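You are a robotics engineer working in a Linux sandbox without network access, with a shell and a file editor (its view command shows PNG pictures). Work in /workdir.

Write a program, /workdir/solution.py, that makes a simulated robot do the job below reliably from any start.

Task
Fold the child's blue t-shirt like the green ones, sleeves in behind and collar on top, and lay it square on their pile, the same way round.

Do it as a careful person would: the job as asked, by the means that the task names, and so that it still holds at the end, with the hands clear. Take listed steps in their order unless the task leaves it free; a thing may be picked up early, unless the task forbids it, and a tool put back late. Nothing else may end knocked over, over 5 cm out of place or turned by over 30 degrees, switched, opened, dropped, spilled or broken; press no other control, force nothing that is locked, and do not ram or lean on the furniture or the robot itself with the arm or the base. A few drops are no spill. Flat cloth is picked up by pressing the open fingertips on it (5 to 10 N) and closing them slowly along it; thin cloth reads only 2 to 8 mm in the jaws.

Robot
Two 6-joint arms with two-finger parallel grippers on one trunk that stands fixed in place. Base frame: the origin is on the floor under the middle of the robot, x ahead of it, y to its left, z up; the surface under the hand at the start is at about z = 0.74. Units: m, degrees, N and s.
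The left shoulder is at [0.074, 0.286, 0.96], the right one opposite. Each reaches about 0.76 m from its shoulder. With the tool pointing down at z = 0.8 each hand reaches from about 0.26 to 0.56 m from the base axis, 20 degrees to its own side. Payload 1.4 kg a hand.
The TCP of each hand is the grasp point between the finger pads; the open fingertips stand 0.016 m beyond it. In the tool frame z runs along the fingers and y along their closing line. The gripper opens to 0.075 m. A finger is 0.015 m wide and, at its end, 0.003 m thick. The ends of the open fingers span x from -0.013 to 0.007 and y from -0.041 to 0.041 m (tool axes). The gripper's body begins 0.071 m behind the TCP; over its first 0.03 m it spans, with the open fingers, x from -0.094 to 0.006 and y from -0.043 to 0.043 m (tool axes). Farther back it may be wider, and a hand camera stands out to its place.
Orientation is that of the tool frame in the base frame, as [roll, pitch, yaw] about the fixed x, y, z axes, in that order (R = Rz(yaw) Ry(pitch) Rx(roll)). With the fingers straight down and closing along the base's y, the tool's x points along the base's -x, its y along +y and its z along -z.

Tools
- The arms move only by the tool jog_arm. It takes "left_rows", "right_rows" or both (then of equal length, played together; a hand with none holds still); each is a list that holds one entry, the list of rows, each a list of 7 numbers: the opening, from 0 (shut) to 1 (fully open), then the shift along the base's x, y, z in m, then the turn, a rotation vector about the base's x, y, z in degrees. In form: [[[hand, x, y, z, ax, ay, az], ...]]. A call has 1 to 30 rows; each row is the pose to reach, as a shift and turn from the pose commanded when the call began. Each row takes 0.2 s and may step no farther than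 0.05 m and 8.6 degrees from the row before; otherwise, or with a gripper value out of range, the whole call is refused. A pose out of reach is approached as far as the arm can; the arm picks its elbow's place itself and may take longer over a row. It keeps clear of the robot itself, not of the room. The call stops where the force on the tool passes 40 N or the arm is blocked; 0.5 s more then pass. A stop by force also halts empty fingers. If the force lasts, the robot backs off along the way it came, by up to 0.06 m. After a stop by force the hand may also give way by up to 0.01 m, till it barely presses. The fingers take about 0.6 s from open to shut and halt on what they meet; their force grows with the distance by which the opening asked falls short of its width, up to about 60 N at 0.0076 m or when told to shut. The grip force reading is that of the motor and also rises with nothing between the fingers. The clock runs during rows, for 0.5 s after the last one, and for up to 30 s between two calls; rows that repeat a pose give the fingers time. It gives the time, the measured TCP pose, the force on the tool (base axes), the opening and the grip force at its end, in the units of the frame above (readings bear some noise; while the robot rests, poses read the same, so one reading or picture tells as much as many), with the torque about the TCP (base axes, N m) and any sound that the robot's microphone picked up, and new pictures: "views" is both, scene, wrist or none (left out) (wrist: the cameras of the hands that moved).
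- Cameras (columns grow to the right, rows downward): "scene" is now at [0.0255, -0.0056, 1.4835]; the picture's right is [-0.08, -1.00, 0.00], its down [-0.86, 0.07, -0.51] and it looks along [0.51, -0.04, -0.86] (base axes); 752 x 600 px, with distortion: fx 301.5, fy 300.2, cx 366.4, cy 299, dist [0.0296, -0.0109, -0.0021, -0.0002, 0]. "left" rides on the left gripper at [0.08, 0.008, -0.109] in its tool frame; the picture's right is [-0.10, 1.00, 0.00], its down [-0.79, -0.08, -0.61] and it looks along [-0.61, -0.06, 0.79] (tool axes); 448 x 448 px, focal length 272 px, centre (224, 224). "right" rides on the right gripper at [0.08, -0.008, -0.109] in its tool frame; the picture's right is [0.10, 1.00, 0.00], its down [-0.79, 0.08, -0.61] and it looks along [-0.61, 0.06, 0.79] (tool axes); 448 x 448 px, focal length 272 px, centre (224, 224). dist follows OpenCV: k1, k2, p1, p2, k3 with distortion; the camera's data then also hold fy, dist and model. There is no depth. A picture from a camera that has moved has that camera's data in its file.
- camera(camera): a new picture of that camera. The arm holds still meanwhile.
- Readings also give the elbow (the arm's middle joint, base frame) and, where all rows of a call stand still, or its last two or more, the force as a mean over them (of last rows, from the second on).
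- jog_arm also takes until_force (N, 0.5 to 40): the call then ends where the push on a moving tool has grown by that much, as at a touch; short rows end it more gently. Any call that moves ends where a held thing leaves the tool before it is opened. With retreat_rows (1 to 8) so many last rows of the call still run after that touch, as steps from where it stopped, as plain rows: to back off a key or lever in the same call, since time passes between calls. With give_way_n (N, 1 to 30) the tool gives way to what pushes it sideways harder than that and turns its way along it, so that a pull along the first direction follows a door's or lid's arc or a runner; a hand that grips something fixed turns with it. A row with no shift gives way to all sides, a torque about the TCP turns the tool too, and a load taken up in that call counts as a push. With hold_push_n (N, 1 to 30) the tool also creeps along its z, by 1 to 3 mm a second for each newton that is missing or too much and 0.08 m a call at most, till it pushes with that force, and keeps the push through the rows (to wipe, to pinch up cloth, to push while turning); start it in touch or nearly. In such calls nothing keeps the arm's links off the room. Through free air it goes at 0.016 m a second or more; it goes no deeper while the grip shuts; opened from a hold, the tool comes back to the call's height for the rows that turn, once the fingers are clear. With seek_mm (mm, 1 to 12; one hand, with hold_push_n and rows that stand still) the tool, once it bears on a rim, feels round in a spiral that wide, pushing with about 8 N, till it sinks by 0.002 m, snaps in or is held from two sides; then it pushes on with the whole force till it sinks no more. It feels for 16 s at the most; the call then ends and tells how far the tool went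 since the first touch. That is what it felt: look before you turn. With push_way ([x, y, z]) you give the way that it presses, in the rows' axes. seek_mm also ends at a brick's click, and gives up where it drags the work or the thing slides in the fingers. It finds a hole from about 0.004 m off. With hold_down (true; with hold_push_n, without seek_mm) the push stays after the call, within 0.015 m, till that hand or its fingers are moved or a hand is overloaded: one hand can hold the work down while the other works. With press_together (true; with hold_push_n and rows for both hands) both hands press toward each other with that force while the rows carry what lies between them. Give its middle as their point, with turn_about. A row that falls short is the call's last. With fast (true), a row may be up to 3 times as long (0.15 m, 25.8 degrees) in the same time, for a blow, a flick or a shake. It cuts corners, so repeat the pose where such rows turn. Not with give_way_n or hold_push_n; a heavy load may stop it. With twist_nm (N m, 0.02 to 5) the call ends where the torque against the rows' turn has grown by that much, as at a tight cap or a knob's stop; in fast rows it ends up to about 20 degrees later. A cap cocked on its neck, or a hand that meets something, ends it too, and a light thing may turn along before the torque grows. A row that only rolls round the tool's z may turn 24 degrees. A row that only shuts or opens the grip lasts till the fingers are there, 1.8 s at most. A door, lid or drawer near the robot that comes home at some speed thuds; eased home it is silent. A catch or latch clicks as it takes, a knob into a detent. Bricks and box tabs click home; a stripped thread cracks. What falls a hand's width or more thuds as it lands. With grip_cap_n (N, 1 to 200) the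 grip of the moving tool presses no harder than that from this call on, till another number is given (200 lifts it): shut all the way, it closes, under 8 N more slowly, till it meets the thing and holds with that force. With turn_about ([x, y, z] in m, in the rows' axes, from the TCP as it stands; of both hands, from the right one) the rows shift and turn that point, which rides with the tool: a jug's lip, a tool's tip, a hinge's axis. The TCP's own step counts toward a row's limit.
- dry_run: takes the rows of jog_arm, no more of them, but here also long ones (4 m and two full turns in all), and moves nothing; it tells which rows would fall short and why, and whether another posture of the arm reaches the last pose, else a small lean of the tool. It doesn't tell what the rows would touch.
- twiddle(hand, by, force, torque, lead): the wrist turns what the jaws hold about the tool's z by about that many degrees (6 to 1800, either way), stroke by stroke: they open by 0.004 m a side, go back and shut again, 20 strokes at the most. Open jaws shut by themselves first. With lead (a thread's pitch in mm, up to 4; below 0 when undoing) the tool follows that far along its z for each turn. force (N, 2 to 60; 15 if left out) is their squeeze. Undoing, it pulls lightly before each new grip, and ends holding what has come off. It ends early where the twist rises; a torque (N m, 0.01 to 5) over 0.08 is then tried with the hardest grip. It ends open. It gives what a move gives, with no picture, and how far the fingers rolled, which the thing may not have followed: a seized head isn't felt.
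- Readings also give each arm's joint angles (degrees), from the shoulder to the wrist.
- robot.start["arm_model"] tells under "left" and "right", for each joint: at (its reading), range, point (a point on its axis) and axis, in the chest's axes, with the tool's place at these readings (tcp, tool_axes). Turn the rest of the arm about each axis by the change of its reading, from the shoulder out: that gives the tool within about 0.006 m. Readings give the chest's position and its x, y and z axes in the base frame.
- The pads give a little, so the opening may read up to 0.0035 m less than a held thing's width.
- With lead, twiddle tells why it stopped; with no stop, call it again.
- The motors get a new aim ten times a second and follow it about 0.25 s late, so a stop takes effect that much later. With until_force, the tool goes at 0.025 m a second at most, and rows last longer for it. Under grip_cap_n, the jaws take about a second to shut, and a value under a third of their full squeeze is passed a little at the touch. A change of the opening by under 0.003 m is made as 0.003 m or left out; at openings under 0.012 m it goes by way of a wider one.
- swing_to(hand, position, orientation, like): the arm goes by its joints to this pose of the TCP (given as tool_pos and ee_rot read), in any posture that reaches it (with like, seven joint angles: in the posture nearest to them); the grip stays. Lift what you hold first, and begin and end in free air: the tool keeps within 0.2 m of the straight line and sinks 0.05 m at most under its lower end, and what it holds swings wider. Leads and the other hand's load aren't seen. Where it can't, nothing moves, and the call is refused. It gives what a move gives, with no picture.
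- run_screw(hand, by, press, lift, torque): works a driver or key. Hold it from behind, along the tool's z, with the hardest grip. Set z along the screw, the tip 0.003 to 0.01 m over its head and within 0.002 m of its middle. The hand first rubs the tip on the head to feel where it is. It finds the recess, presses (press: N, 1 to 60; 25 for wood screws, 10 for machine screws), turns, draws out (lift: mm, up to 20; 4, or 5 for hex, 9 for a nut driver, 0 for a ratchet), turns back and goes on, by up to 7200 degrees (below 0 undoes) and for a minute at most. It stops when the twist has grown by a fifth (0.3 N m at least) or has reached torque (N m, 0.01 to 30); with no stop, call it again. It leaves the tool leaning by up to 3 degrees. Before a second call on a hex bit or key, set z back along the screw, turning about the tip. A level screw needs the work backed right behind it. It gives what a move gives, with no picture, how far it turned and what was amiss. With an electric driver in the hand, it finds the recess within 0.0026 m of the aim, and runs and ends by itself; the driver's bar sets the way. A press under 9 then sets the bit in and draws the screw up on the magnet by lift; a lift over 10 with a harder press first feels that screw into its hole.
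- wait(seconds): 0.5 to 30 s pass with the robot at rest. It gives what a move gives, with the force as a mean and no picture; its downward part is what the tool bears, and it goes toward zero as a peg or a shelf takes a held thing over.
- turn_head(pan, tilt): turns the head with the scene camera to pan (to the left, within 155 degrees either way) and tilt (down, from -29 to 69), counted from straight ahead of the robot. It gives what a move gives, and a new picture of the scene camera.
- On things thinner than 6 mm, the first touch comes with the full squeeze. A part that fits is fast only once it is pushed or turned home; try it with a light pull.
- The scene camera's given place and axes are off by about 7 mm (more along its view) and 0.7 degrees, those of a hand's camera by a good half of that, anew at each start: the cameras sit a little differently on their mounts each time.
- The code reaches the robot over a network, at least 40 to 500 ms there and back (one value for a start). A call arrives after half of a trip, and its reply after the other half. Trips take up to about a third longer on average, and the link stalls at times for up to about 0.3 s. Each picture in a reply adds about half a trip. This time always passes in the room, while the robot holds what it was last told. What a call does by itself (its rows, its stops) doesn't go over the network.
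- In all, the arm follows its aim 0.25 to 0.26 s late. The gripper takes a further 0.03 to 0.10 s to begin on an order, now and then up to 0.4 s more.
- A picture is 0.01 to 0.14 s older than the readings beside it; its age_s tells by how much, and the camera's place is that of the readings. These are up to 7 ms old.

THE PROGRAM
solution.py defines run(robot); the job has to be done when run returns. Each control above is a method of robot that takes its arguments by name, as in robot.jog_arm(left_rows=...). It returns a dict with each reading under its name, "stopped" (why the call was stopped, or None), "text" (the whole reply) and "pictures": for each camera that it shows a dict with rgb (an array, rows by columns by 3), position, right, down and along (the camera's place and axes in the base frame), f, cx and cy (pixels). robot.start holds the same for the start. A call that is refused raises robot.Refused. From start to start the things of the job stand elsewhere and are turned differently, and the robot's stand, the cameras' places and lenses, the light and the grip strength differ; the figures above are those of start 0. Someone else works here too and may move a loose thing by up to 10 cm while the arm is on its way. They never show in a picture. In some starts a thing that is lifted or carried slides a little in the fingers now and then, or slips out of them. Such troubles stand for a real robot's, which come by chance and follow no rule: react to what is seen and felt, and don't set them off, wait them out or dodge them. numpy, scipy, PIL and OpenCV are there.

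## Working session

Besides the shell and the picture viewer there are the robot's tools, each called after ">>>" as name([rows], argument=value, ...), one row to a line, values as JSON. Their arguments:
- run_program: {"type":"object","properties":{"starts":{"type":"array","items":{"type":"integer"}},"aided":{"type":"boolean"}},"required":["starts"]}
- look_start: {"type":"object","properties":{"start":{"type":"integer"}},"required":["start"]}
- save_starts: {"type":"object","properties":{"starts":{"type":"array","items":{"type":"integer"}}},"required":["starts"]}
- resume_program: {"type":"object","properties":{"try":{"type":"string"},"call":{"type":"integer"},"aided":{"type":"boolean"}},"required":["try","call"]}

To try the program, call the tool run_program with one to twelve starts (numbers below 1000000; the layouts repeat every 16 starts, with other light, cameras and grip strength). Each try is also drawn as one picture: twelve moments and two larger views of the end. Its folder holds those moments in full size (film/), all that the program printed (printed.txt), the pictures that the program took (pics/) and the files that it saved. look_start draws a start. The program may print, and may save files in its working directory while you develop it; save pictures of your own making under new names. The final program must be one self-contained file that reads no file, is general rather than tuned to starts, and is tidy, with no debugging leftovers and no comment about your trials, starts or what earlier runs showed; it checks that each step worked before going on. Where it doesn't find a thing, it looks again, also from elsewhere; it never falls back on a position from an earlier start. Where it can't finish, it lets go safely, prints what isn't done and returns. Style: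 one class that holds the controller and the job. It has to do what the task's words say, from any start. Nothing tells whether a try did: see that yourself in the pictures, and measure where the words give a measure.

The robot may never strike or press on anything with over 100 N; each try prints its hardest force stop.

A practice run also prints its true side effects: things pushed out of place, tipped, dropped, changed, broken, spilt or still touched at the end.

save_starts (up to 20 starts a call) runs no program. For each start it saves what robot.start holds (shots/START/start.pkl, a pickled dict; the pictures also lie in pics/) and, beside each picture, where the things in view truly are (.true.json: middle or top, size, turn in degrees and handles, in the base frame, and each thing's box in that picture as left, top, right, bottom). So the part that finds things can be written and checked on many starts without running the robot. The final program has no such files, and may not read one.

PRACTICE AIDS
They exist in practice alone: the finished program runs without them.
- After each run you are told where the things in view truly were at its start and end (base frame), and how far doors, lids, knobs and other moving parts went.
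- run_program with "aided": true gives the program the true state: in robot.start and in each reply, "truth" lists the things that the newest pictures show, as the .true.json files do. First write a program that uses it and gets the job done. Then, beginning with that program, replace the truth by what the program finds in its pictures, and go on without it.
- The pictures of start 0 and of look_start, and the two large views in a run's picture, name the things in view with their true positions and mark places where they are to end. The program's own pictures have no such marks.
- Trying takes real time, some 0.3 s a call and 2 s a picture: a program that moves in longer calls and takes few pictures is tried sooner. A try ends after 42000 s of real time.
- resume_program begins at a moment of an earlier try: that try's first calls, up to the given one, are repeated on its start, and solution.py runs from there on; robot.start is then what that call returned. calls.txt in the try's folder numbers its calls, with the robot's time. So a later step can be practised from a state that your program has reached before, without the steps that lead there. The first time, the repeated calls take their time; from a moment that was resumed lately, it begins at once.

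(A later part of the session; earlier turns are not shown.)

```bash
cd /workdir; ls; ls runs | tail -20; df -h . | tail -1; du -sh runs; wc -l src/*.py; tail -60 solution.py
```

```text
__pycache__
dev
pics
runs
shots
solution.py
src
src_033
src_034
src_035
src_039
src_040
src_042
src_045
src_046
src_052
src_054
start0
tmp
052_start149
053_start118
053_start121
053_start124
053_start83
054_start150
054_start151
054_start153
054_start156
054_start157
054_start160
054_start161
054_start163
054_start164
054_start165
054_start177
054_start181
055_start163
056_start163
057_start163
/dev/vda        252G  6.3G   75G   8% /
4.6G	runs
  138 src/a_head.py
  266 src/b_arms.py
  240 src/c_sight.py
  153 src/d_fit.py
  185 src/e_spread.py
  146 src/f_fold.py
  271 src/g_pile.py
   86 src/h_job.py
    4 src/z_run.py
 1489 total
        d={k:(tuple(v) if isinstance(v,Place) else v) for k,v in vars(s.job).items() if k not in('robot','reading','cam','background') and not callable(v)}
        with open('state.pkl','ab') as f: pickle.dump((t,d),f)
    def camera(s,camera):
        rep=s.r.camera(camera=camera); j=s.job; s.n+=1; c=rep['pictures'][camera]
        if s.who()[0] in('show_hand',): return rep
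        if s.who()[0]=='has_moved' and not j.__dict__.get('keep'): return rep
        if camera=='scene' and hasattr(j,'corrected'): c=j.corrected(c,j.camera_error)
        tr=rep.get('truth',[]); tr=tr['things'] if isinstance(tr,dict) else tr
        pickle.dump(dict(c,truth=tr,tips={h:j.tip(h) for h in HANDS},Rs={h:j.pose(h)[1] for h in HANDS},open=dict(j.opening),table=j.table,pile=j.pile and tuple(j.pile),origin=j.origin),open(f'p{s.n:03d}_{camera}_{s.tag or s.who()[0]}.pkl','wb')); s.tag=''
        s.truth=tr
        for t in tr:
            if 'blue' in t['name']: s.K=np.array(t['own_corners']+[t['neck']]); s.blue=t; print(f'   pic{s.n} truth',s.K.tolist(),t['lies_open'],t['top_z'],[(u['centre'][:2],u['yaw']+90) for u in sorted([u for u in tr if 'green' in u['name']],key=lambda u:-u['centre'][2])])
        s.dump(j.reading['t']); return rep
    def dry_run(s,**k):
        try: rep=s.r.dry_run(**k)
        except s.Refused as e: print('     dry refused',e); raise
        if 'every row' not in rep['text']: print('     dry',rep['text'][:130])
        return rep
    def __getattr__(s,k): return getattr(s.r,k)
def begin(robot,cls):
    tap=Tap(robot); j=tap.job=cls(tap)
    if 'STATE' in globals(): vars(j).update(pickle.loads(bytes.fromhex(STATE)))
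    for k in('pile','home'):
        if getattr(j,k): setattr(j,k,Place(*getattr(j,k)[:2]))
    return j
def snap(j,tag,cam='scene'):
    j.robot.tag=tag; c=j.robot.camera(cam)['pictures'][cam]
    return j.corrected(c,j.camera_error) if cam=='scene' else c
def check(j,ways,tag=''):
    rows=j.rows(ways); print('   check',tag,len(rows),'clear',round(min(j.clearance(r) for r in rows),3),'slack',[round(min(j.slack(h,*r[h][:2]) for r in rows)) for h in ways])
import traceback
class J(ShirtFolder):
    def plan_hold(j,O,a,b):
        r=super().plan_hold(O,a,b); K=getattr(j.robot,'K',np.zeros((5,3))); print('   plan',a[0],b[0],bool(r),[int(np.argmin(norm(K[:,:2]-c[0]))) for c in (a,b)],[round(float(norm(K[:,:2]-c[0]).min()),3) for c in (a,b)]); return r
    def calibrate(j):
        super().calibrate(); print('CAL',j.camera_error*1000,j.joint_error)
    def show_hand(j,h):
        r=super().show_hand(h); j.__dict__.setdefault('background',{})[h]=r; return r
    def choose_workplace(j):
        super().choose_workplace(); print('TABLE',j.table,j.origin,j.heading)
        for h,r in j.background.items(): print('RES',h,np.array([norm(project(j.cam,t+f@pt)-px) for po,pt,px in r for t,f in[j.converted(h,po,1)]]).round(1))
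def logged(name,args=False):
    f=getattr(ShirtFolder,name)
    def g(j,*a):
        r=f(j,*a); print(name.upper(),[x for x in a if not callable(x) and (not isinstance(x,np.ndarray) or x.size<4)] if args else '',r if not isinstance(r,np.ndarray) else r.shape); return r
    setattr(J,name,g)
for n in('turn_over','fit_flat','fold_sides','fold_collar','flaw','misplacement','attempt','stack','draw_on','fetch_pile','return_pile','sight_pile','drag_in'): logged(n)
for n in('fold_over','push_pile','slide_pile'): logged(n,True)
class Late(Exception): pass
_park=J.park_pile
def park(j):
    if j.reading['t']>560: raise Late()
    return _park(j)
J.park_pile=park
def run(robot):
    global SLEEVE_UP
    import os; j=begin(robot,J); SLEEVE_UP=[0.018,0.0][int(robot.start["pictures"]["scene"]["f"]*10)%2]; print("VARIANT",SLEEVE_UP,os.getcwd())
    try: j.run(); print('END',j.pile,j.home); j.misplacement(); snap(j,'end')
    except Late: print('LATE')
    except Exception: print(traceback.format_exc())
```

```bash
cd /workdir; cat src/a_head.py src/b_arms.py
```

```text
"""Folds the blue t-shirt and lays it on the pile of green ones."""
import itertools
import math
import re
from collections import namedtuple

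import cv2
import numpy as np
from scipy.ndimage import map_coordinates
from scipy.optimize import least_squares
from scipy.spatial.transform import Rotation

HANDS = ("left", "right")
SIDE = {"left": 1, "right": -1}
OTHER = {"left": "right", "right": "left"}
ARM_BASE = {"left": np.array([0.06, 0.3]), "right": np.array([0.06, -0.3])}
PLATE = np.array([0.15, 0.41, 0.885])
TABLE = 0.74
PILE_TOP = TABLE + 0.042
UP = np.array([0.0, 0.0, 1.0])
FINGERTIP = np.array([-0.003, 0.0, 0.016])
WRIST = np.array([-0.044, 0.0, -0.1663])
JAW = 0.075
# How far from its base an arm pinches well.
REACH = 0.66
# Balls (tool frame, radius) that cover fingers, gripper body, wrist and hand camera.
HAND_BALLS = np.array([
    [-0.004, 0, 0.004, 0.018], [-0.02, 0, -0.04, 0.04], [-0.044, 0, -0.085, 0.06],
    [-0.044, 0, -0.13, 0.035], [-0.044, 0, -0.166, 0.04], [0.085, 0, -0.112, 0.022],
    [0.04, 0, -0.12, 0.012]])
BODY_CORNERS = np.array([[x, y, -0.071] for x in (-0.094, 0.006) for y in (-0.043, 0.043)])

# The shirt lying flat, as (toward the hem, across). One half: neck point, sleeve top, sleeve bottom, armpit, hem corner.
HALF_PATTERN = np.array([[-0.21, 0.05], [-0.122, 0.236], [-0.038, 0.197], [-0.045, 0.152], [0.213, 0.15]])
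PATTERN = np.r_[HALF_PATTERN, HALF_PATTERN[::-1] * [1, -1], [[-0.195, 0]]]
NECK, SLEEVE, CUFF, ARMPIT, HEM = ([k, 9 - k] for k in range(5))
FOLD_COST = 0.12
HANG = 1.19
# Length and width of a folded shirt, and how far from the middle the sides are folded to give that width.
FOLDED = np.array([0.229, 0.189])
SLEEVE_FOLD = 0.091
HEM_FOLD = 0.092
SLEEVE_UP = 0.015
# How far beyond the hem the shoulders are laid.
OVERLAP = 0.032
VIEWS = [(0, 58), (-25, 62), (25, 62), (0, 45)]
# Postures of the left hand, like those of the work, that are shown to the camera: x, y, heading and lean.
POSTURES = [(0.48, 0.45, 10, 0), (0.66, 0.4, -10, 45), (0.66, 0.28, -30, 45), (0.66, 0.25, -60, 50), (0.5, 0.08, -90, 30),
            (0.3, 0.04, -90, 65), (0.48, 0.1, -70, 0), (0.34, 0.24, -10, 0), (0.3, 0.34, -10, 15), (0.54, 0.28, 90, 30)]
# Hangs to spread the shirt in one attempt, the flaw accepted in each attempt, and seconds after which the last begins.
TURNS = 14
ALLOWED_FLAWS = (0.9, 0.95, 1.0, 1.0, 1.2, np.inf, np.inf)
PATIENCE = 1800

# The middle of a folded shirt and the bearing of its collar.
Place = namedtuple("Place", "centre heading")
# The places along which the pile is pushed, the edge that is pushed, where along it, and how the hand is held.
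Push = namedtuple("Push", "places face aside style")
# The hand's heading against the push, its lean, and a cost.
Style = namedtuple("Style", "facing lean cost")
PUSH_STYLES = (Style(180, -10, 0.3), Style(0, 47, 0.9))
# The greatest slant of a push at which the fingertips don't slip along the pile's edge.
SLANT = 5


def norm(v):
    return np.linalg.norm(v, axis=-1)


def unit(degrees):
    return np.array([math.cos(math.radians(degrees)), math.sin(math.radians(degrees))])


def axes(heading):
    """Columns along and across the heading."""
    return np.c_[unit(heading), unit(heading + 90)]


def bearing(v):
    return math.degrees(math.atan2(v[1], v[0]))


def wrap(degrees, period=360):
    return (degrees + period / 2) % period - period / 2


def at(p, z):
    return np.array([p[0], p[1], z])


def turn(axis, degrees):
    return cv2.Rodrigues(np.multiply(axis, math.radians(degrees)))[0]


def tool(heading=0.0, lean=0.0):
    """Fingers down, leant toward the heading and closing across it."""
    return turn(UP, heading) @ turn([0, 1, 0], -lean) @ np.diag([-1.0, 1, -1])


def project(cam, points):
    d = np.asarray(points, float) - cam["position"]
    z = np.maximum(d @ np.array(cam["along"]), 1e-3)
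    x, y = d @ np.array(cam["right"]) / z, d @ np.array(cam["down"]) / z
    if "dist" in cam:
        k1, k2, p1, p2, k3 = cam["dist"]
        r2 = np.minimum(x * x + y * y, 4)
        g = 1 + k1 * r2 + k2 * r2 ** 2 + k3 * r2 ** 3
        x, y = (x * g + 2 * p1 * x * y + p2 * (r2 + 2 * x * x),
                y * g + p1 * (r2 + 2 * y * y) + 2 * p2 * x * y)
    return np.stack([cam["cx"] + cam["f"] * x, cam["cy"] + cam.get("fy", cam["f"]) * y], -1)


def on_plane(cam, pixels, z):
    lens = np.array([[cam["f"], 0, cam["cx"]], [0, cam.get("fy", cam["f"]), cam["cy"]], [0, 0, 1.0]])
    xy = cv2.undistortPoints(np.asarray(pixels, float).reshape(-1, 1, 2), lens,
                             np.array(cam.get("dist", np.zeros(5)), float)).reshape(-1, 2)
    ray = xy[:, :1] * cam["right"] + xy[:, 1:] * cam["down"] + cam["along"]
    length = (z - cam["position"][2]) / np.minimum(ray[:, 2], -0.05)
    return (cam["position"] + ray * length[:, None])[:, :2]


class ShirtFolder:
    """Controller and job."""

    def __init__(self, robot):
        self.robot = robot
        self.reading = robot.start
        self.opening = {hand: 1.0 for hand in HANDS}
        self.joint_error = {hand: np.zeros(6) for hand in HANDS}
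        self.camera_error = np.zeros(6)
        self.aim = {hand: self.pose(hand) for hand in HANDS}
        self.table = self.pile = self.home = self.cam = None
        self.origin = self.front = None
        self.heading = 0.0
        self.released = {hand: np.zeros(2) for hand in HANDS}
        self.missed, self.jammed = [], []
        self.random = np.random.default_rng(0)

    # ---------------------------------------------------------------- arm model

    @staticmethod
    def azimuth(hand, p):
        return bearing(np.asarray(p)[:2] - ARM_BASE[hand])

    @staticmethod
    def joints(hand, tip, frame):
        """The six joint angles for a fingertip pose, and how far the arm is stretched."""
        x, y, z = (tip + frame @ (WRIST - FINGERTIP) - at(ARM_BASE[hand], 0.96)).tolist()
        swing = math.atan2(y, x)
        c, s = math.cos(swing), math.sin(swing)
        out, across, up = (np.array([[c, s, 0], [-s, c, 0], [0, 0, 1]]) @ frame).tolist()
        yaw, pitch = math.asin(max(-1, min(1, across[2]))), math.atan2(out[2], -up[2])
        c, s = math.cos(pitch), math.sin(pitch)
        roll = math.atan2(c * out[1] + s * up[1], -c * out[0] - s * up[0])
        r, h = math.hypot(x, y) - 0.02 - 0.074 * s, z + 0.074 * c
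        stretch, upper, fore = math.hypot(r, h), 0.264, 0.2522
        d, line = max(0.05, min(stretch, upper + fore - 1e-6)), math.atan2(r, h)
        shoulder = line - math.acos((upper ** 2 + d * d - fore ** 2) / (2 * upper * d))
        elbow = line + math.acos((fore ** 2 + d * d - upper ** 2) / (2 * fore * d)) + 0.2402 - shoulder
        return np.degrees([swing, shoulder, elbow, math.pi - pitch - shoulder - elbow, yaw, roll]), stretch

    def converted(self, hand, pose, way):
        """A pose as the motors read it turned into the true one (way 1), or the reverse (way -1)."""
        q = self.joints(hand, *pose[:2])[0] + way * self.joint_error[hand]
        slopes, lengths = np.radians([90, q[1], q[1] + q[2], q[1:4].sum()]) - [0, 0, 0.2402, 0], [0.02, 0.264, 0.2522, 0.074]
        frame = tool(q[0], 180 - q[1:4].sum()) @ turn([1, 0, 0], -q[4]) @ turn(UP, q[5])
        wrist = at(ARM_BASE[hand] + np.sin(slopes) @ lengths * unit(q[0]), 0.96 + np.cos(slopes) @ lengths)
        return wrist + frame @ (FINGERTIP - WRIST), frame, *pose[2:]

    def slack(self, hand, tip, frame):
        """About how many degrees a pose lies inside the arm's limits."""
        q, stretch = self.joints(hand, tip, frame)
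        q, longest = q - self.joint_error[hand], 0.512 - 0.0007 * max(self.joint_error[hand][2], 0)
        return min((longest - stretch) * 500, 140 - abs(q[0]), 118 - q[1], q[1] + 88, 170 - q[2],
                   88 - abs(q[3]), 80 - abs(q[4]), 118 - abs(q[5]))

    def leant(self, hand, tip, frame, margin=4, heading=None):
        """The frame, leant (outward, or toward a heading) no more than it takes to reach the tip."""
        axis = at(unit((self.azimuth(hand, tip) if heading is None else heading) - 90), 0)
        best, most = frame, -np.inf
        for lean in sorted(range(-60, 111, 2), key=lambda a: abs(a - 0.1)):
            candidate = turn(axis, lean) @ frame
            slack = self.slack(hand, tip, candidate)
            if slack >= margin:
                return candidate
            if slack > most:
                best, most = candidate, slack
        return best

    def balls(self, hand, tip, frame):
        """Balls that cover the hand and the arm."""
        q, _ = self.joints(hand, tip, frame)
        out = at(unit(q[0]), 0)

        def link(degrees):
            return out * np.sin(np.radians(degrees)) + UP * np.cos(np.radians(degrees))

        shoulder = at(ARM_BASE[hand], 0.96) + 0.02 * out
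        elbow = shoulder + 0.264 * link(q[1])
        crook = elbow + 0.06 * link(q[1] + q[2] - 90)
        wrist = crook + 0.245 * link(q[1] + q[2])
        centres = tip + (HAND_BALLS[:, :3] - FINGERTIP) @ frame.T
        arm = [(centres[4] + 0.045 * link(q[1:4].sum() - 90), 0.04), (wrist, 0.048), (elbow, 0.05),
               ((elbow + shoulder) / 2, 0.04)] + [(wrist + (crook - wrist) * k / 4, 0.04) for k in (1, 2, 3, 4)]
        return np.r_[np.c_[centres, HAND_BALLS[:, 3]], [[*centre, radius] for centre, radius in arm]]

    def clearance(self, poses):
        """The least room between the arms, the robot's mounting plate and the table."""
        left, right = (self.balls(hand, at(tip, max(tip[2], TABLE)), frame)
                       for hand, (tip, frame, *_) in {**self.aim, **poses}.items())
        both = np.r_[left[1:9], right[1:9]]
        arms = (norm(left[:, None, :3] - right[None, :, :3]) - left[:, None, 3] - right[None, :, 3]).min()
        plate = norm(np.maximum(np.abs(both[:, :3] - (PLATE[2] - 0.015) * UP) - at(PLATE, 0.015), 0)) - both[:, 3]
        rear = np.r_[left[4:9], right[4:9]]
        return min(arms - 0.02, plate.min(), (rear[:, 2] - rear[:, 3]).min() - TABLE)

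    @staticmethod
    def nudged(tip, frame):
        """A tip in the air, shifted a little where the hand would graze the table or the mounting plate."""
        centres, radii = tip + (HAND_BALLS[2:, :3] - FINGERTIP) @ frame.T, HAND_BALLS[2:, 3]
        apart = norm(np.maximum(np.abs(centres[:, 1:] - [0, PLATE[2] - 0.015]) - [PLATE[1], 0.015], 0))
        ahead = (PLATE[0] + np.sqrt(np.abs(radii ** 2 - apart ** 2)) - centres[:, 0])[apart < radii].max(initial=0)
        up = TABLE - (centres[2:, 2] - radii[2:]).min()
        return tip + np.clip([ahead, 0, up], 0, 0.02) * (tip[2] > TABLE + 0.005)

    # ---------------------------------------------------------------- moving

    def pose(self, hand):
        """Where the fingertips truly are, and the tool's frame."""
        frame = Rotation.from_euler("xyz", self.reading[hand + "_ee_rot"], degrees=True).as_matrix()
        return self.converted(hand, (self.reading[hand + "_tool_pos"] + frame @ FINGERTIP, frame), 1)

    def tip(self, hand):
        return self.pose(hand)[0]

    def holds(self, hand):
        return self.opening[hand] == 0 and 0.0008 < self.reading[hand + "_gripper_width"] < 0.025

    def between(self, hand, a, b, share):
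        """A pose on the way from a to b; big turns go round the way that the wrist can."""
        change = Rotation.from_matrix(b[1] @ a[1].T).as_rotvec(degrees=True)
        if norm(change) > 90:
            ends = [self.joints(hand, *pose[:2])[0][5] for pose in (a, b)]
            middle = self.joints(hand, (a[0] + b[0]) / 2, turn(change, 0.5) @ a[1])[0][5]
            if abs(middle - np.mean(ends)) > 100:
                change *= 1 - 360 / norm(change)
        return a[0] + (b[0] - a[0]) * share, turn(change, share) @ a[1], b[2]

    def rows(self, ways, step=0.044):
        """Cuts ways, lists of (tip, frame[, opening[, rows]]) for each hand, into reachable rows."""
        def count(a, b, shift, degrees):
            change = np.degrees(Rotation.from_matrix(b[1] @ a[1].T).magnitude())
            return math.ceil(max(norm(b[0] - a[0] - (b[1] - a[1]) @ FINGERTIP) / shift, change / degrees, 1))

        def split(a, b):
            if all(count(self.converted(hand, a[hand], -1), self.converted(hand, b[hand], -1), 0.0495, 8.5) == 1
                   for hand in ways):
                return [b]
            middle = {hand: self.between(hand, a[hand], b[hand], 0.5) for hand in ways}
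            return split(a, middle) + split(middle, b)

        rows = [{hand: (*self.aim[hand], self.opening[hand]) for hand in ways}]
        for stage in zip(*ways.values()):
            start, goal, least = rows[-1], {}, 1
            for hand, (tip, frame, *more) in zip(ways, stage):
                opening = more[0] if more and more[0] is not None else start[hand][2]
                goal[hand] = (np.asarray(tip, float), self.leant(hand, tip, frame, 2), opening)
                least = max([least] + more[1:])
            n = max([least] + [count(start[hand], goal[hand], step, 8) for hand in ways])
            for k in range(1, n + 1):
                row = {}
                for hand in ways:
                    tip, frame, opening = self.between(hand, start[hand], goal[hand], k / n)
                    frame = self.leant(hand, tip, frame, 1)
                    row[hand] = (self.nudged(tip, frame), frame, opening)
                rows += split(rows[-1], row)
        return rows[1:]

    def orders(self, rows):
        """The rows as the robot takes them."""
        orders = {}
        for hand in rows[0]:
            (tip0, frame0), table, last = self.converted(hand, self.aim[hand], -1), [], np.zeros(3)
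            for tip, frame, opening in (self.converted(hand, row[hand], -1) for row in rows):
                change = Rotation.from_matrix(frame @ frame0.T).as_rotvec(degrees=True)
                last = change * (1 - 360 / norm(change)) if norm(change - last) > 180 else change
                table.append([float(opening), *(tip - tip0 - (frame - frame0) @ FINGERTIP).tolist(), *last.tolist()])
            orders[hand + "_rows"] = [table]
        return orders

    def move(self, ways, step=0.044, **options):
        """Plays the ways, less than half a turn in each call; tells whether the arms got through them."""
        rows = self.rows(ways, step)
        while rows:
            batch = list(itertools.takewhile(
                lambda row: all(np.trace(row[hand][1] @ self.aim[hand][1].T) > -0.9 for hand in row), rows[:30]))
            orders, rows = self.orders(batch), rows[len(batch):]
            for hand, (tip, frame, opening) in batch[-1].items():
                self.aim[hand], self.opening[hand] = (tip, frame), opening
            self.reading = self.robot.jog_arm(**orders, **options)
            short = re.search(r"out of reach.*?row (\d+)", self.reading["text"])
            if self.reading["stopped"] or short and int(short[1]) < len(batch):
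                for hand in ways:
                    self.aim[hand] = self.pose(hand)
                    if (width := self.reading[hand + "_gripper_width"]) > 0.012:
                        self.opening[hand] = min(1.0, width / JAW)
                return False
        return True

    @staticmethod
    def rest_pose(hand):
        return np.array([0.2, 0.55 * SIDE[hand], 0.98]), tool(60 * SIDE[hand], 10)

    def way_to_rest(self, hand, tip, frame):
        high = max(tip[2] + 0.01, 0.87)
        middle, turned, _ = self.between(hand, (at(tip, high), frame, 0), (*self.rest_pose(hand), 0), 0.5)
        middle[0] = max(middle[0], 0.32)
        return [(at(tip, high), frame), (middle, turned), self.rest_pose(hand)]

    def rest(self, *hands):
        """Takes the hands up and out of the scene camera's view, one by one if they are in each other's way."""
        for group in [hands] + [[hand] for hand in hands] * 2:
            group = [hand for hand in group if norm(self.aim[hand][0] - self.rest_pose(hand)[0]) > 0.03]
            if group:
                self.move({hand: self.way_to_rest(hand, *self.aim[hand]) for hand in group})
        for hand in hands:
            if norm(self.tip(hand) - self.aim[hand][0]) > 0.006:
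                self.aim[hand] = self.pose(hand)

    def fits(self, rows):
        """Whether the rows are in reach and keep the arms off the table, the mounting plate and each other."""
        return all(self.clearance(row) > -0.01 and min(self.slack(hand, *row[hand][:2]) for hand in row) > -1
                   for row in rows)

    def is_free(self, ways):
        """Whether the ways fit, and the robot agrees that it can follow them."""
        rows = self.rows(ways)
        if not self.fits(rows):
            return False
        stride = math.ceil(len(rows) / 29)
        sample = rows[stride - 1:-1:stride] + rows[-1:]
        try:
            return "fall short" not in self.robot.dry_run(**self.orders(sample))["text"]
        except self.robot.Refused:
            return False

    def grips(self, hand, p, heading, strictness):
        """Poses that pinch at p with level fingertips, with their costs, best first.

        The jaws should close across the heading; the strictness tells how much it matters which way round the hand is.
        """
        tip, found = at(p, TABLE), []
        for way, lean in itertools.product(self.azimuth(hand, p) + np.arange(-110, 111, 10), (0, 24)):
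            frame = self.leant(hand, tip + 0.02 * UP, tool(way, lean), 5, way)
            camera = tip + frame @ (HAND_BALLS[5, :3] - FINGERTIP)
            if self.slack(hand, tip, frame) > 2 and camera[2] - HAND_BALLS[5, 3] > TABLE + 0.003:
                cost = abs(wrap(way - heading, 180)) + strictness * abs(way - heading) + 40 * (1 + frame[2, 2])
                found.append((cost, (tip, frame)))
        return sorted(found, key=lambda grip: grip[0])

    def way_to(self, hand, tip, frame, opening):
        near, turned, _ = self.between(hand, (*self.aim[hand], opening), (tip, frame, opening), 0.8)
        middle, halfway, _ = self.between(hand, (*self.aim[hand], opening), (tip, frame, opening), 0.45)
        high = max(0.89, tip[2] + 0.1)
        return [(np.maximum(middle, [0.32, -1, high]), halfway, opening),
                (np.maximum(near, [min(0.28, tip[0]), -1, high]), turned),
                (tip + 0.07 * UP, frame), (tip + 0.02 * UP, frame)]

    def pressed(self, hand, tip, push):
        """Where to aim so that the soft arm presses on the tip's place with about that force."""
        depth = push * norm(tip[:2] - ARM_BASE[hand]) / 170
        return tip - at(unit(self.azimuth(hand, tip)), 0) * (0.65 * depth + 0.004) + UP * (0.003 - depth)

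    def can_pinch(self, poses, then):
        """Whether the hands can pinch at the poses and go on along their ways."""
        return self.is_free({hand: self.way_to(hand, tip, frame, 0.5) + [(self.pressed(hand, tip, 5), frame, None, 3)]
                             + then[hand] for hand, (tip, frame) in poses.items()})

    def pinch(self, poses, opening=0.5, push=5.0):
        """Presses the open fingertips on the cloth and shuts them slowly along it; tells whether all hands hold."""
        ways = {hand: self.way_to(hand, tip, frame, opening) for hand, (tip, frame) in poses.items()}
        if (not self.move(ways) or any(norm(self.tip(hand) - self.aim[hand][0]) > 0.02 for hand in poses)
                or self.has_moved(self.blue)):
            return False
        for hand, (tip, frame) in poses.items():
            widths = [opening] * 2 + [opening * max(k, 0) / 6 for k in range(6, -2, -1)]
            ways[hand] = [(self.pressed(hand, tip, 0), frame)] + [
                (self.pressed(hand, tip, push) + 0.0025 * UP * (k % 2), frame, width) for k, width in enumerate(widths)]
        return self.move(ways) and all(map(self.holds, poses))

    def carry(self, ways, step=0.044):
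        """Moves what the hands hold; tells whether they got through with it."""
        return self.move(ways, step) and all(map(self.holds, ways))

    def let_go(self, sweeps, opening=0.22):
        """Opens a little, strokes the cloth's edge flat along each hand's sweep and goes to rest."""
        ways = {}
        for hand, sweep in sweeps.items():
            tip, frame = self.aim[hand]
            end = tip + at(sweep, 0.002)
            ways[hand] = [(tip, frame, opening, 2), (end, frame, None, 2)] + self.way_to_rest(hand, end, frame)
            self.released[hand] = tip[:2]
        self.move(ways)
        self.rest(*sweeps)
```

```bash
cd /workdir; cat src/c_sight.py src/d_fit.py
```

```text
    # ---------------------------------------------------------------- seeing

    @staticmethod
    def corrected(cam, error):
        """The camera shifted and turned by the error, which is given in its own axes."""
        frame = np.array([cam["right"], cam["down"], cam["along"]])
        right, down, along = Rotation.from_rotvec(error[3:]).as_matrix() @ frame
        return dict(cam, position=cam["position"] + error[:3] @ frame, right=right, down=down, along=along)

    def look(self):
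        return self.corrected(self.robot.camera(camera="scene")["pictures"]["scene"], self.camera_error)

    @staticmethod
    def channels(cam):
        return np.moveaxis(cv2.GaussianBlur(cam["rgb"].astype(np.float32), (0, 0), 0.7), 2, 0)

    def blue(self, cam):
        r, g, b = self.channels(cam)
        return (b - r > np.minimum(0.12 * (b + r) + 3, 24)) & (b > g)

    def green(self, cam):
        r, g, b = self.channels(cam)
        mask = (g - r > 0.07 * (g + r) + 2) & (g - b > 0.07 * (g + b) + 2)
        return cv2.morphologyEx(mask.astype(np.uint8), cv2.MORPH_OPEN, np.ones((3, 3), np.uint8)) > 0

    @staticmethod
    def behind_plate(cam, points):
        """Which places on the table the robot's mounting plate hides."""
        eye = np.asarray(cam["position"])
        crossing = eye[:2] + (points - eye[:2]) * (eye[2] - PLATE[2]) / (eye[2] - TABLE)
        return (np.abs(crossing) < PLATE[:2] + 0.015).all(axis=-1)

    @staticmethod
    def contour(mask):
        """The border of the largest patch in pixels, or None."""
        found, _ = cv2.findContours(mask.astype(np.uint8), cv2.RETR_EXTERNAL, cv2.CHAIN_APPROX_NONE)
        largest = max(found, key=cv2.contourArea, default=None)
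        return largest[:, 0] if largest is not None and cv2.contourArea(largest) > 300 else None

    def outline(self, cam, z=TABLE + 0.005):
        border = self.contour(self.blue(cam))
        return None if border is None else on_plane(cam, border, z)

    @staticmethod
    def grid(centre, heading, size, cell):
        along, across = np.meshgrid(*(np.arange(s / 2, -s / 2, -cell) for s in size), indexing="ij")
        return centre + along[..., None] * unit(heading) + across[..., None] * unit(heading + 90)

    def top_view(self, cam, centre, heading, size, z, cell=0.002):
        """The picture as seen from above, with the heading up; size is (length, width)."""
        ground = self.grid(centre, heading, size, cell)
        pixels = project(cam, np.dstack([ground, np.full(ground.shape[:2], z)])).astype(np.float32)
        return cv2.remap(np.ascontiguousarray(cam["rgb"]), pixels[..., 0], pixels[..., 1],
                         cv2.INTER_CUBIC).astype(np.float32)

    @staticmethod
    def rectangle(points):
        """Centre, heading of the long side, length and width of the rectangle that most points lie on."""
        centre, size, heading = cv2.minAreaRect(points.astype(np.float32))

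        def misfit(x):
            local = np.abs((points - x[:2]) @ axes(x[2]))
            return (local - x[3:] / 2).max(axis=1)

        x = least_squares(misfit, [*centre, heading, *size], loss="cauchy", f_scale=0.003,
                          x_scale=[0.01, 0.01, 3, 0.01, 0.01]).x
        if x[3] < x[4]:
            x[2:] = x[2] + 90, x[4], x[3]
        return x[:2], wrap(x[2], 180), x[3], x[4]

    @staticmethod
    def extent(points, heading):
        """Centre, length and width of the box round the points, with half a pixel added on every side."""
        low, high = (points @ axes(heading)).min(axis=0), (points @ axes(heading)).max(axis=0)
        return axes(heading) @ (low + high) / 2, *(high - low + 0.004)

    def find_table(self, cam, inside):
        """The table's near edge as (inward heading, distance from the origin).

        It is the straight step from dark to light that lies nearest to the point inside. Where none shows, the
        table runs on behind the mounting plate.
        """
        cell, steps = 0.005, []
        for heading in np.arange(-70, 70.1, 1.0):
            window = inside - unit(heading) * 0.26, heading, (0.4, 0.8)
            level = np.log(self.top_view(cam, *window, TABLE, cell).mean(axis=2) + 10)
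            seen = ~self.behind_plate(cam, self.grid(*window, cell))[3:]
            step = (np.clip(level[:-3] - level[3:], -0.25, 0.25) * seen).sum(axis=1) / np.maximum(seen.sum(axis=1), 110)
            steps += [(step[k], heading, 0.06 + (k + 1.5) * cell) for k in np.flatnonzero(step > 0.12)]
        if not steps:
            return 0.0, PLATE[0] + 0.05
        nearest = min(gap for _, _, gap in steps)
        _, heading, gap = max(step for step in steps if step[2] < nearest + 0.02)
        return heading, inside @ unit(heading) - gap

    def find_pile(self, cam, expected=None):
        """The place of the green shirts, or None: a box that covers all the green and none of the bare table."""
        green = self.green(cam)
        patches, _ = cv2.findContours(green.astype(np.uint8), cv2.RETR_EXTERNAL, cv2.CHAIN_APPROX_NONE)
        patches = [patch[:, 0] for patch in patches
                   if len(patch) > (20 if expected else 100) and norm(on_plane(cam, patch, TABLE)).max() < 1.1]
        if not patches:
            return None
        seen = np.concatenate(patches)
        seen = seen[np.linspace(0, len(seen) - 1, 120).astype(int)]
        cloth = cv2.morphologyEx((green | self.blue(cam)).astype(np.uint8), cv2.MORPH_CLOSE, np.ones((5, 5), np.uint8))
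        plate = project(cam, PLATE * [[1, 1, 1], [1, -1, 1], [0, -1, 1], [0, 1, 1]])
        cv2.fillPoly(cloth, [plate.astype(np.int32)], 1)
        bare = cv2.distanceTransform(1 - cloth, cv2.DIST_L2, 5)
        ring = self.resample(np.array([[1, 1], [1, -1], [-1, -1], [-1, 1]]) * FOLDED / 2, 60)

        def misfit(x):
            rim = x[:2] + (ring - [0.006, 0]) @ axes(x[2]).T
            pixels = project(cam, [at(p, z) for z in (TABLE + 0.016, PILE_TOP - 0.008) for p in rim])
            hull = cv2.convexHull(pixels.astype(np.float32))
            return np.r_[[max(0, -cv2.pointPolygonTest(hull, pixel, True)) for pixel in seen.tolist()],
                         map_coordinates(bare, pixels.T[::-1], order=1, mode="nearest")]

        def slope(x):
            return np.transpose([(misfit(x + d) - misfit(x - d)) / (2 * d.sum()) for d in np.diag([0.001, 0.001, 0.3])])

        def fit(centre, heading):
            return least_squares(misfit, [*centre, heading], slope, loss="soft_l1", f_scale=1.5, x_scale=[0.01, 0.01, 3])

        centre, _, heading = cv2.minAreaRect(on_plane(cam, seen, TABLE + 0.03).astype(np.float32))
        if expected and self.is_loaded(cam, expected):
            stayed, moved = fit(*expected), fit(centre, expected.heading + wrap(heading - expected.heading, 90))
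            x = stayed.x if stayed.cost < moved.cost + 30 else moved.x
            return Place(x[:2], wrap(x[2] + 1.5))
        options = []
        for found, back in itertools.product((fit(centre, heading), fit(centre, heading + 90)), (0, 1)):
            place = Place(found.x[:2] - 0.012 * back * unit(found.x[2]), wrap(found.x[2] + 180 * back + 1.5))
            as_expected = unit(place.heading) @ unit(expected.heading) if expected else 0
            options.append((self.collar(cam, place) - 0.2 * math.log(found.cost + 50) + 0.1 * as_expected, place))
        return max(options, key=lambda option: option[0])[1]

    def collar(self, cam, place):
        """How clearly the dark arc of a collar shows where a pile at that place would have it."""
        view = self.top_view(cam, place.centre + 0.07 * unit(place.heading), place.heading, (0.09, 0.13), PILE_TOP - 0.01)
        arc = cv2.ellipse(np.zeros((16, 41), np.float32), (20, -14), (28, 22), 0, 0, 180, -1, 7)
        on_cloth = cv2.matchTemplate(np.float32(self.green({"rgb": view})), np.ones_like(arc), cv2.TM_CCORR) / arc.size
        match = cv2.matchTemplate(np.log(np.maximum(view[..., 1], 1)), arc, cv2.TM_CCOEFF_NORMED)
        return (match * on_cloth).max()

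    def is_loaded(self, cam, place):
        """Whether the blue shirt lies on a pile at that place."""
        return self.blue({"rgb": self.top_view(cam, *place, FOLDED - 0.06, PILE_TOP)}).mean() > 0.2

    def survey(self, z=TABLE + 0.005):
        """Looks with the hands at rest; gives the shirt's outline."""
        self.rest(*HANDS)
        self.cam = self.look()
        return self.outline(self.cam, z)

    def has_moved(self, colour):
        """Whether the colour now shows where it did not at the last survey."""
        before = cv2.dilate(colour(self.cam).astype(np.uint8), np.ones((9, 9), np.uint8))
        return np.count_nonzero(colour(self.look()) & (before == 0)) > 250

    def shows_print(self, cam):
        """Whether there is a light picture within the blue."""
        blue = self.blue(cam)
        border = self.contour(blue)
        if border is None:
            return False
        inner = cv2.erode(cv2.fillPoly(np.zeros(blue.shape, np.uint8), [border], 1), np.ones((5, 5), np.uint8)) > 0
        red = self.channels(cam)[0]
        return np.count_nonzero(inner & ~blue & (red > 1.5 * np.median(red[blue]))) > 40

    @staticmethod
    def pointing(cam, tip, frame):
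        """The fingertips' pixel and the way that they point in the picture."""
        way = project(cam, tip) - project(cam, tip - 0.04 * frame[:, 2])
        return project(cam, tip), way / norm(way)

    def stands_out(self, hand, tip, frame):
        """Whether the camera would see the fingertips well ahead of the rest of the hand."""
        pixel, way = self.pointing(self.cam, tip, frame)
        balls = np.r_[self.balls(hand, tip, frame)[2:], np.c_[tip + (BODY_CORNERS - FINGERTIP) @ frame.T, [0.008] * 4]]
        offsets = (project(self.cam, balls[:, :3]) - pixel) * norm(tip - self.cam["position"]) / self.cam["f"]
        return ((norm(offsets) > balls[:, 3] + 0.09) | (offsets @ way < -balls[:, 3] - 0.004)).all()

    def find_fingertips(self, cam, hand):
        """The shut fingertips' foremost point in the tool frame and its pixel, or None; the last survey is the backdrop."""
        tip, frame = self.pose(hand)
        expected, way = self.pointing(cam, tip, frame)
        grid = np.stack(np.meshgrid(*(c + np.arange(-24, 24.1, 0.25) for c in expected)), -1).astype(np.float32)
        ratio = cam["rgb"].max(axis=2).astype(np.float32) / np.maximum(self.cam["rgb"].max(axis=2), 1)
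        shade = cv2.remap(ratio, grid[..., 0], grid[..., 1], cv2.INTER_LINEAR)
        dark, light = np.percentile(shade, [2, 70])
        mask = (shade < (dark + light) / 2) & (norm(grid - expected) < 24)
        count, labels = cv2.connectedComponents(mask.astype(np.uint8))
        if count < 2 or dark > 0.6 * light:
            return None
        shank = norm(grid - expected + 12 * way) < 12
        pixels = grid[labels == max(range(1, count), key=lambda k: np.count_nonzero(shank & (labels == k)))]
        corner = np.clip((project(cam, tip + 0.006 * frame[:, 0]) - expected) @ way, -1, 1)
        point = np.array([0.001 + 0.004 * corner, -0.002 * SIDE[hand], -0.004])
        return point, pixels[pixels @ way > (pixels @ way).max() - 1.5].mean(axis=0)

    def show_hand(self, hand):
        """Shows the fingertips to the scene camera before a plain backdrop; gives poses, points and pixels."""
        level = self.cam["rgb"].max(axis=2)
        plain = (level > 0.55 * np.median(level)) & ~self.blue(self.cam) & ~self.green(self.cam)
        plain = cv2.erode(plain.astype(np.uint8), np.ones((25, 25), np.uint8))
        shifts, seen = sorted(np.mgrid[-8:9, -8:9].reshape(2, -1).T * 0.025, key=norm), []
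        for x, y, heading, lean in POSTURES:
            for tip in (at(shift + [x, y * SIDE[hand]], 0.85) for shift in shifts):
                if tip[0] < 0.27 or not map_coordinates(plain, project(self.cam, tip)[::-1, None], order=0)[0]:
                    continue
                pose = tip, self.leant(hand, tip, tool(heading * SIDE[hand], lean))
                way = {hand: [(*pose, 0.0), (*pose, 0.0, 2)]}
                if self.slack(hand, *pose) > 3 and self.stands_out(hand, *pose) and self.is_free(way):
                    if self.move(way) and (found := self.find_fingertips(self.look(), hand)):
                        seen.append((self.pose(hand), *found))
                    break
        self.rest(hand)
        return seen

    def calibrate(self):
        """Fits the scene camera's mounting error and the errors of the joints' readings."""
        seen = {hand: self.show_hand(hand) for hand in HANDS}

        def misfit(x):
            self.camera_error, self.joint_error = x[:6], dict(zip(HANDS, x[6:].reshape(2, 6)))
            cam = self.corrected(self.cam, x[:6])
            parts = [x / ([0.007, 0.007, 0.014] + [0.01] * 3 + [3, 3, 5, 8, 4, 4] * 2)]
            for hand in HANDS:
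                for pose, point, pixel in seen[hand]:
                    tip, frame = self.converted(hand, pose, 1)
                    parts.append(project(cam, tip + frame @ point) - pixel)
                for tip in (at(ARM_BASE[hand] + [reach, 0], TABLE) for reach in (0.32, 0.42)):
                    parts.append((self.converted(hand, (tip, tool()), 1)[0] - tip) / [0.008, 0.008, 0.0015])
            return np.concatenate(parts)

        x = np.zeros(18)
        for loss in ("soft_l1", "cauchy"):
            x = least_squares(misfit, x, loss=loss, f_scale=2, x_scale=[0.01] * 6 + [1] * 12).x
        misfit(x)
        self.aim = {hand: self.converted(hand, self.aim[hand], 1) for hand in HANDS}
    # ---------------------------------------------------------------- reading the shirt's outline

    @staticmethod
    def resample(outline, count):
        ring = np.r_[outline, outline[:1]]
        walked = np.r_[0, np.cumsum(norm(np.diff(ring, axis=0)))]
        marks = np.linspace(0, walked[-1], count, endpoint=False)
        return np.c_[np.interp(marks, walked, ring[:, 0]), np.interp(marks, walked, ring[:, 1])]

    @staticmethod
    def distance_field(polygon, cell=0.004, reach=0.6):
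        """A function that tells how far points (complex numbers) lie outside the polygon; negative inside."""
        origin, size = polygon.mean(axis=0) - reach, int(2 * reach / cell)
        corners = np.round((polygon - origin) / cell * 16).astype(np.int32)
        mask = cv2.fillPoly(np.zeros((size, size), np.uint8), [corners], 1, shift=4)
        field = (cv2.distanceTransform(1 - mask, cv2.DIST_L2, 5) - cv2.distanceTransform(mask, cv2.DIST_L2, 5)
                 + mask) * np.float32(cell)
        shift = np.complex64(complex(*(origin - cell / 2)))

        def distance(points):
            index = (points - shift) * np.float32(1 / cell)
            return field[np.clip(index.imag, 0, size - 1).astype(np.int32),
                         np.clip(index.real, 0, size - 1).astype(np.int32)]
        return distance

    def explain(self, outline, folds):
        """Ways in which the pattern, folded so many times, could give the outline: costs and landmarks, best first.

        A guess holds the pattern's place, turn and shrinking, and each fold's direction and offset from the hull.
        """
        middle = outline.mean(axis=0)
        rim = (self.resample(outline - middle, 60) @ [1, 1j]).astype(np.complex64)
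        in_pattern, in_outline = self.distance_field(PATTERN), self.distance_field(outline - middle)
        marks = (PATTERN @ [1, 1j]).astype(np.complex64)
        directions = np.exp(1j * np.radians(np.arange(360)))
        support = (((outline - middle) @ [1, 1j])[:, None] / directions).real.max(axis=0).astype(np.float32)

        def judge(x):
            place, spin = x[:, :1] + 1j * x[:, 1:2], np.exp(1j * x[:, 2:3])
            long, wide = 1 - np.abs(x[:, 3:4]), 1 - np.abs(x[:, 4:5])
            lines = [(np.exp(1j * x[:, k:k + 1]), x[:, k + 1:k + 2] + support[
                np.round(np.degrees(x[:, k:k + 1])).astype(int) % 360]) for k in range(5, 5 + 2 * folds, 2)]

            def outside(points, lines):
                if not lines:
                    local = (points - place) * spin.conj()
                    return in_pattern(local.real / long + 1j * (local.imag / wide))
                normal, offset = lines[-1]
                beyond = (points * normal.conj()).real - offset
                return np.maximum(beyond, np.minimum(outside(points, lines[:-1]),
                                                     outside(points - 2 * beyond * normal, lines[:-1])))

            found = place + spin * (marks.real * long + 1j * (marks.imag * wide))
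            for normal, offset in lines:
                found = found - 2 * np.maximum((found * normal.conj()).real - offset, 0) * normal
            cost = (np.log1p((outside(rim, lines) / 0.008) ** 2).mean(axis=1)
                    + 0.3 * np.log1p((np.maximum(in_outline(found), 0) / 0.01) ** 2).mean(axis=1)
                    + 0.1 * ((x[:, 3] / 0.08) ** 2 + (x[:, 4] / 0.14) ** 2) + FOLD_COST * folds)
            return cost, found

        random = np.random.default_rng(0)
        count = (1500, 6000, 14000, 14000)[folds]
        hull = cv2.convexHull(outline.astype(np.float32))[:, 0] @ [1, 1j]
        sides = np.roll(hull, -1) - hull
        x = np.zeros((count, 5 + 2 * folds), np.float32)
        x[:, :2] = random.normal(0, 0.06 if folds else 0.02, (count, 2))
        x[:, 2] = random.uniform(0, 2 * np.pi, count)
        x[:, 5::2] = random.choice(np.angle(sides / 1j), (count, folds), p=np.abs(sides) / np.abs(sides).sum())
        spread = np.array([0.02, 0.02, 0.12, 0.03, 0.04] + [0.08, 0.005] * folds, np.float32)
        cost = judge(x)[0]
        for keep, rounds, size in ((count // 4, 8, 1.2), (count // 12, 25, 0.8), (200, 60, 0.5), (60, 120, 0.2)):
            best = np.argsort(cost)[:keep]
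            x, cost = x[best], cost[best]
            for _ in range(rounds):
                step = random.standard_normal(x.shape, np.float32) * (random.random(x.shape) < 0.5)
                trial = x + step * spread * np.float32(size)
                new = judge(trial)[0]
                x[new < cost], cost = trial[new < cost], np.minimum(new, cost)
        cost, found = judge(x[np.argsort(cost)])
        return cost, np.dstack([found.real, found.imag]) + middle

    def guesses(self, outline):
        """Weights and landmarks of the likely ways in which the shirt lies, best first."""
        cost, marks = (np.concatenate(part) for part in zip(*(self.explain(outline, folds) for folds in range(4))))
        best = np.argsort(cost)[:80]
        weights = np.exp((cost.min() - cost[best]) / 0.05)
        return weights / weights.sum(), marks[best]

    def corners(self, outline):
        """The outline's outward corners, each with the bearing in which it points."""
        ring = self.resample(outline, int(cv2.arcLength(outline.astype(np.float32), True) / 0.004))
        behind, ahead = np.roll(ring, 7, axis=0), np.roll(ring, -7, axis=0)
        chord, bulge = ahead - behind, ring - (ahead + behind) / 2
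        outward = np.c_[chord[:, 1], -chord[:, 0]] * np.sign(cv2.contourArea(ring.astype(np.float32), True))
        height = (bulge * outward).sum(axis=1) / np.maximum(norm(chord), 1e-6)
        found = []
        for k in np.argsort(-height):
            if height[k] > 0.005 and all(norm(ring[k] - p) > 0.035 for p, _ in found):
                found.append((ring[k], bearing(outward[k])))
        return found

    def holds_to_try(self, outline, afresh):
        """Pairs of corners to hang the shirt from, best first, each with the chance that it is the hem.

        To hang it afresh, the corners that were last let go of are left out.
        """
        worth = np.zeros((len(PATTERN), len(PATTERN)))
        for first, second, value in ((HEM, NECK + SLEEVE + CUFF, 0.2), (NECK, SLEEVE + CUFF, 0.3),
                                     ([1, 2], [4, 7, 8], 0.5), ([7, 8], [5], 0.5), ([4], [5], 1.0)):
            worth[np.ix_(first, second)] = worth[np.ix_(second, first)] = value
        weights, marks = self.guesses(outline)
        weights = weights * np.clip((cv2.contourArea(outline.astype(np.float32)) - 0.035) / 0.03, 0, 1)
        corners, pairs = self.corners(outline), []
        there = [np.exp(-(norm(marks - p) / 0.045) ** 2) for p, _ in corners]
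        for (a, at_a), (b, at_b) in itertools.combinations(zip(corners, there), 2):
            span = norm(a[0] - b[0])
            both = at_a[:, :, None] * at_b[:, None, :]
            hem = weights @ np.maximum(both[:, 4, 5], both[:, 5, 4])
            value = weights @ (both * worth).max(axis=(1, 2)) + 0.5 * span + self.random.normal(0, 0.01)
            again = [min(norm(p - q) for q in self.released.values()) < 0.06 for p, _ in (a, b)]
            far = any(min(norm(p - base) for base in ARM_BASE.values()) > REACH + 0.025 for p, _ in (a, b))
            if span > 0.09 and not (afresh and any(again)):
                pairs.append((value - 0.25 * (all(again) and hem < 0.5) - 0.6 * far * hem, hem, (a, b)))
        return [pair[1:] for pair in sorted(pairs, key=lambda pair: -pair[0])]

    def fit_flat(self, outline, whole_sleeves):
        """Neck and heading of the shirt lying flat with its collar near, and its flaw: under 1 if smooth and whole."""
        start = PATTERN - [PATTERN[0, 0], 0]
        edge = np.roll(start, -1, axis=0) - start

        def misfit(x, points):
            along, across = ((points - x[:2]) @ axes(x[2])).T
            offset = np.c_[along / (1 + x[3]), (across - x[5] * along) / (1 + x[4])][:, None] - start
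            share = np.clip((offset * edge).sum(axis=2) / norm(edge) ** 2, 0, 1)
            return np.r_[norm(offset - share[..., None] * edge).min(axis=1), 0.1 * x[3:]]

        def fit(points, centre, heading):
            return least_squares(misfit, [*centre, heading, 0, 0, 0], loss="cauchy", f_scale=0.005,
                                 x_scale=[0.01, 0.01, 3, 0.03, 0.03, 0.05], args=[points])

        rim, middle = self.resample(outline, 400), self.extent(outline, self.heading)[0]
        whole = min((fit(rim[::2], middle + axes(self.heading) @ [-0.21, across], self.heading + twist)
                     for twist in (-10, 10) for across in (-0.02, 0.02)), key=lambda result: result.cost).x
        neck = fit(rim[np.argsort(norm(rim - whole[:2]))[:44]], whole[:2], whole[2]).x[:2]
        heading = bearing(whole[:2] + axes(whole[2]) @ [0.33, 0.33 * whole[5]] - neck)
        body = np.log(self.top_view(self.cam, whole[:2] + 0.21 * unit(heading), heading, (0.3, 0.2), TABLE).sum(axis=2) + 1)
        wrinkles = np.abs(cv2.GaussianBlur(body, (0, 0), 1.5) - cv2.GaussianBlur(body, (0, 0), 6)).mean()
        stray = np.mean(misfit(whole, rim)[:-3] > 0.012)
        hidden = PATTERN[:, 1].max() - min(((rim - neck) @ unit(heading + 90 * side)).max() for side in (1, -1))
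        return neck, heading, max(wrinkles / 0.026, stray / 0.2, -whole[3] / 0.055, -whole[4] / 0.05,
                                  norm(neck - whole[:2]) / 0.025, norm(neck - self.origin) / 0.07,
                                  whole_sleeves * hidden / 0.025)
```

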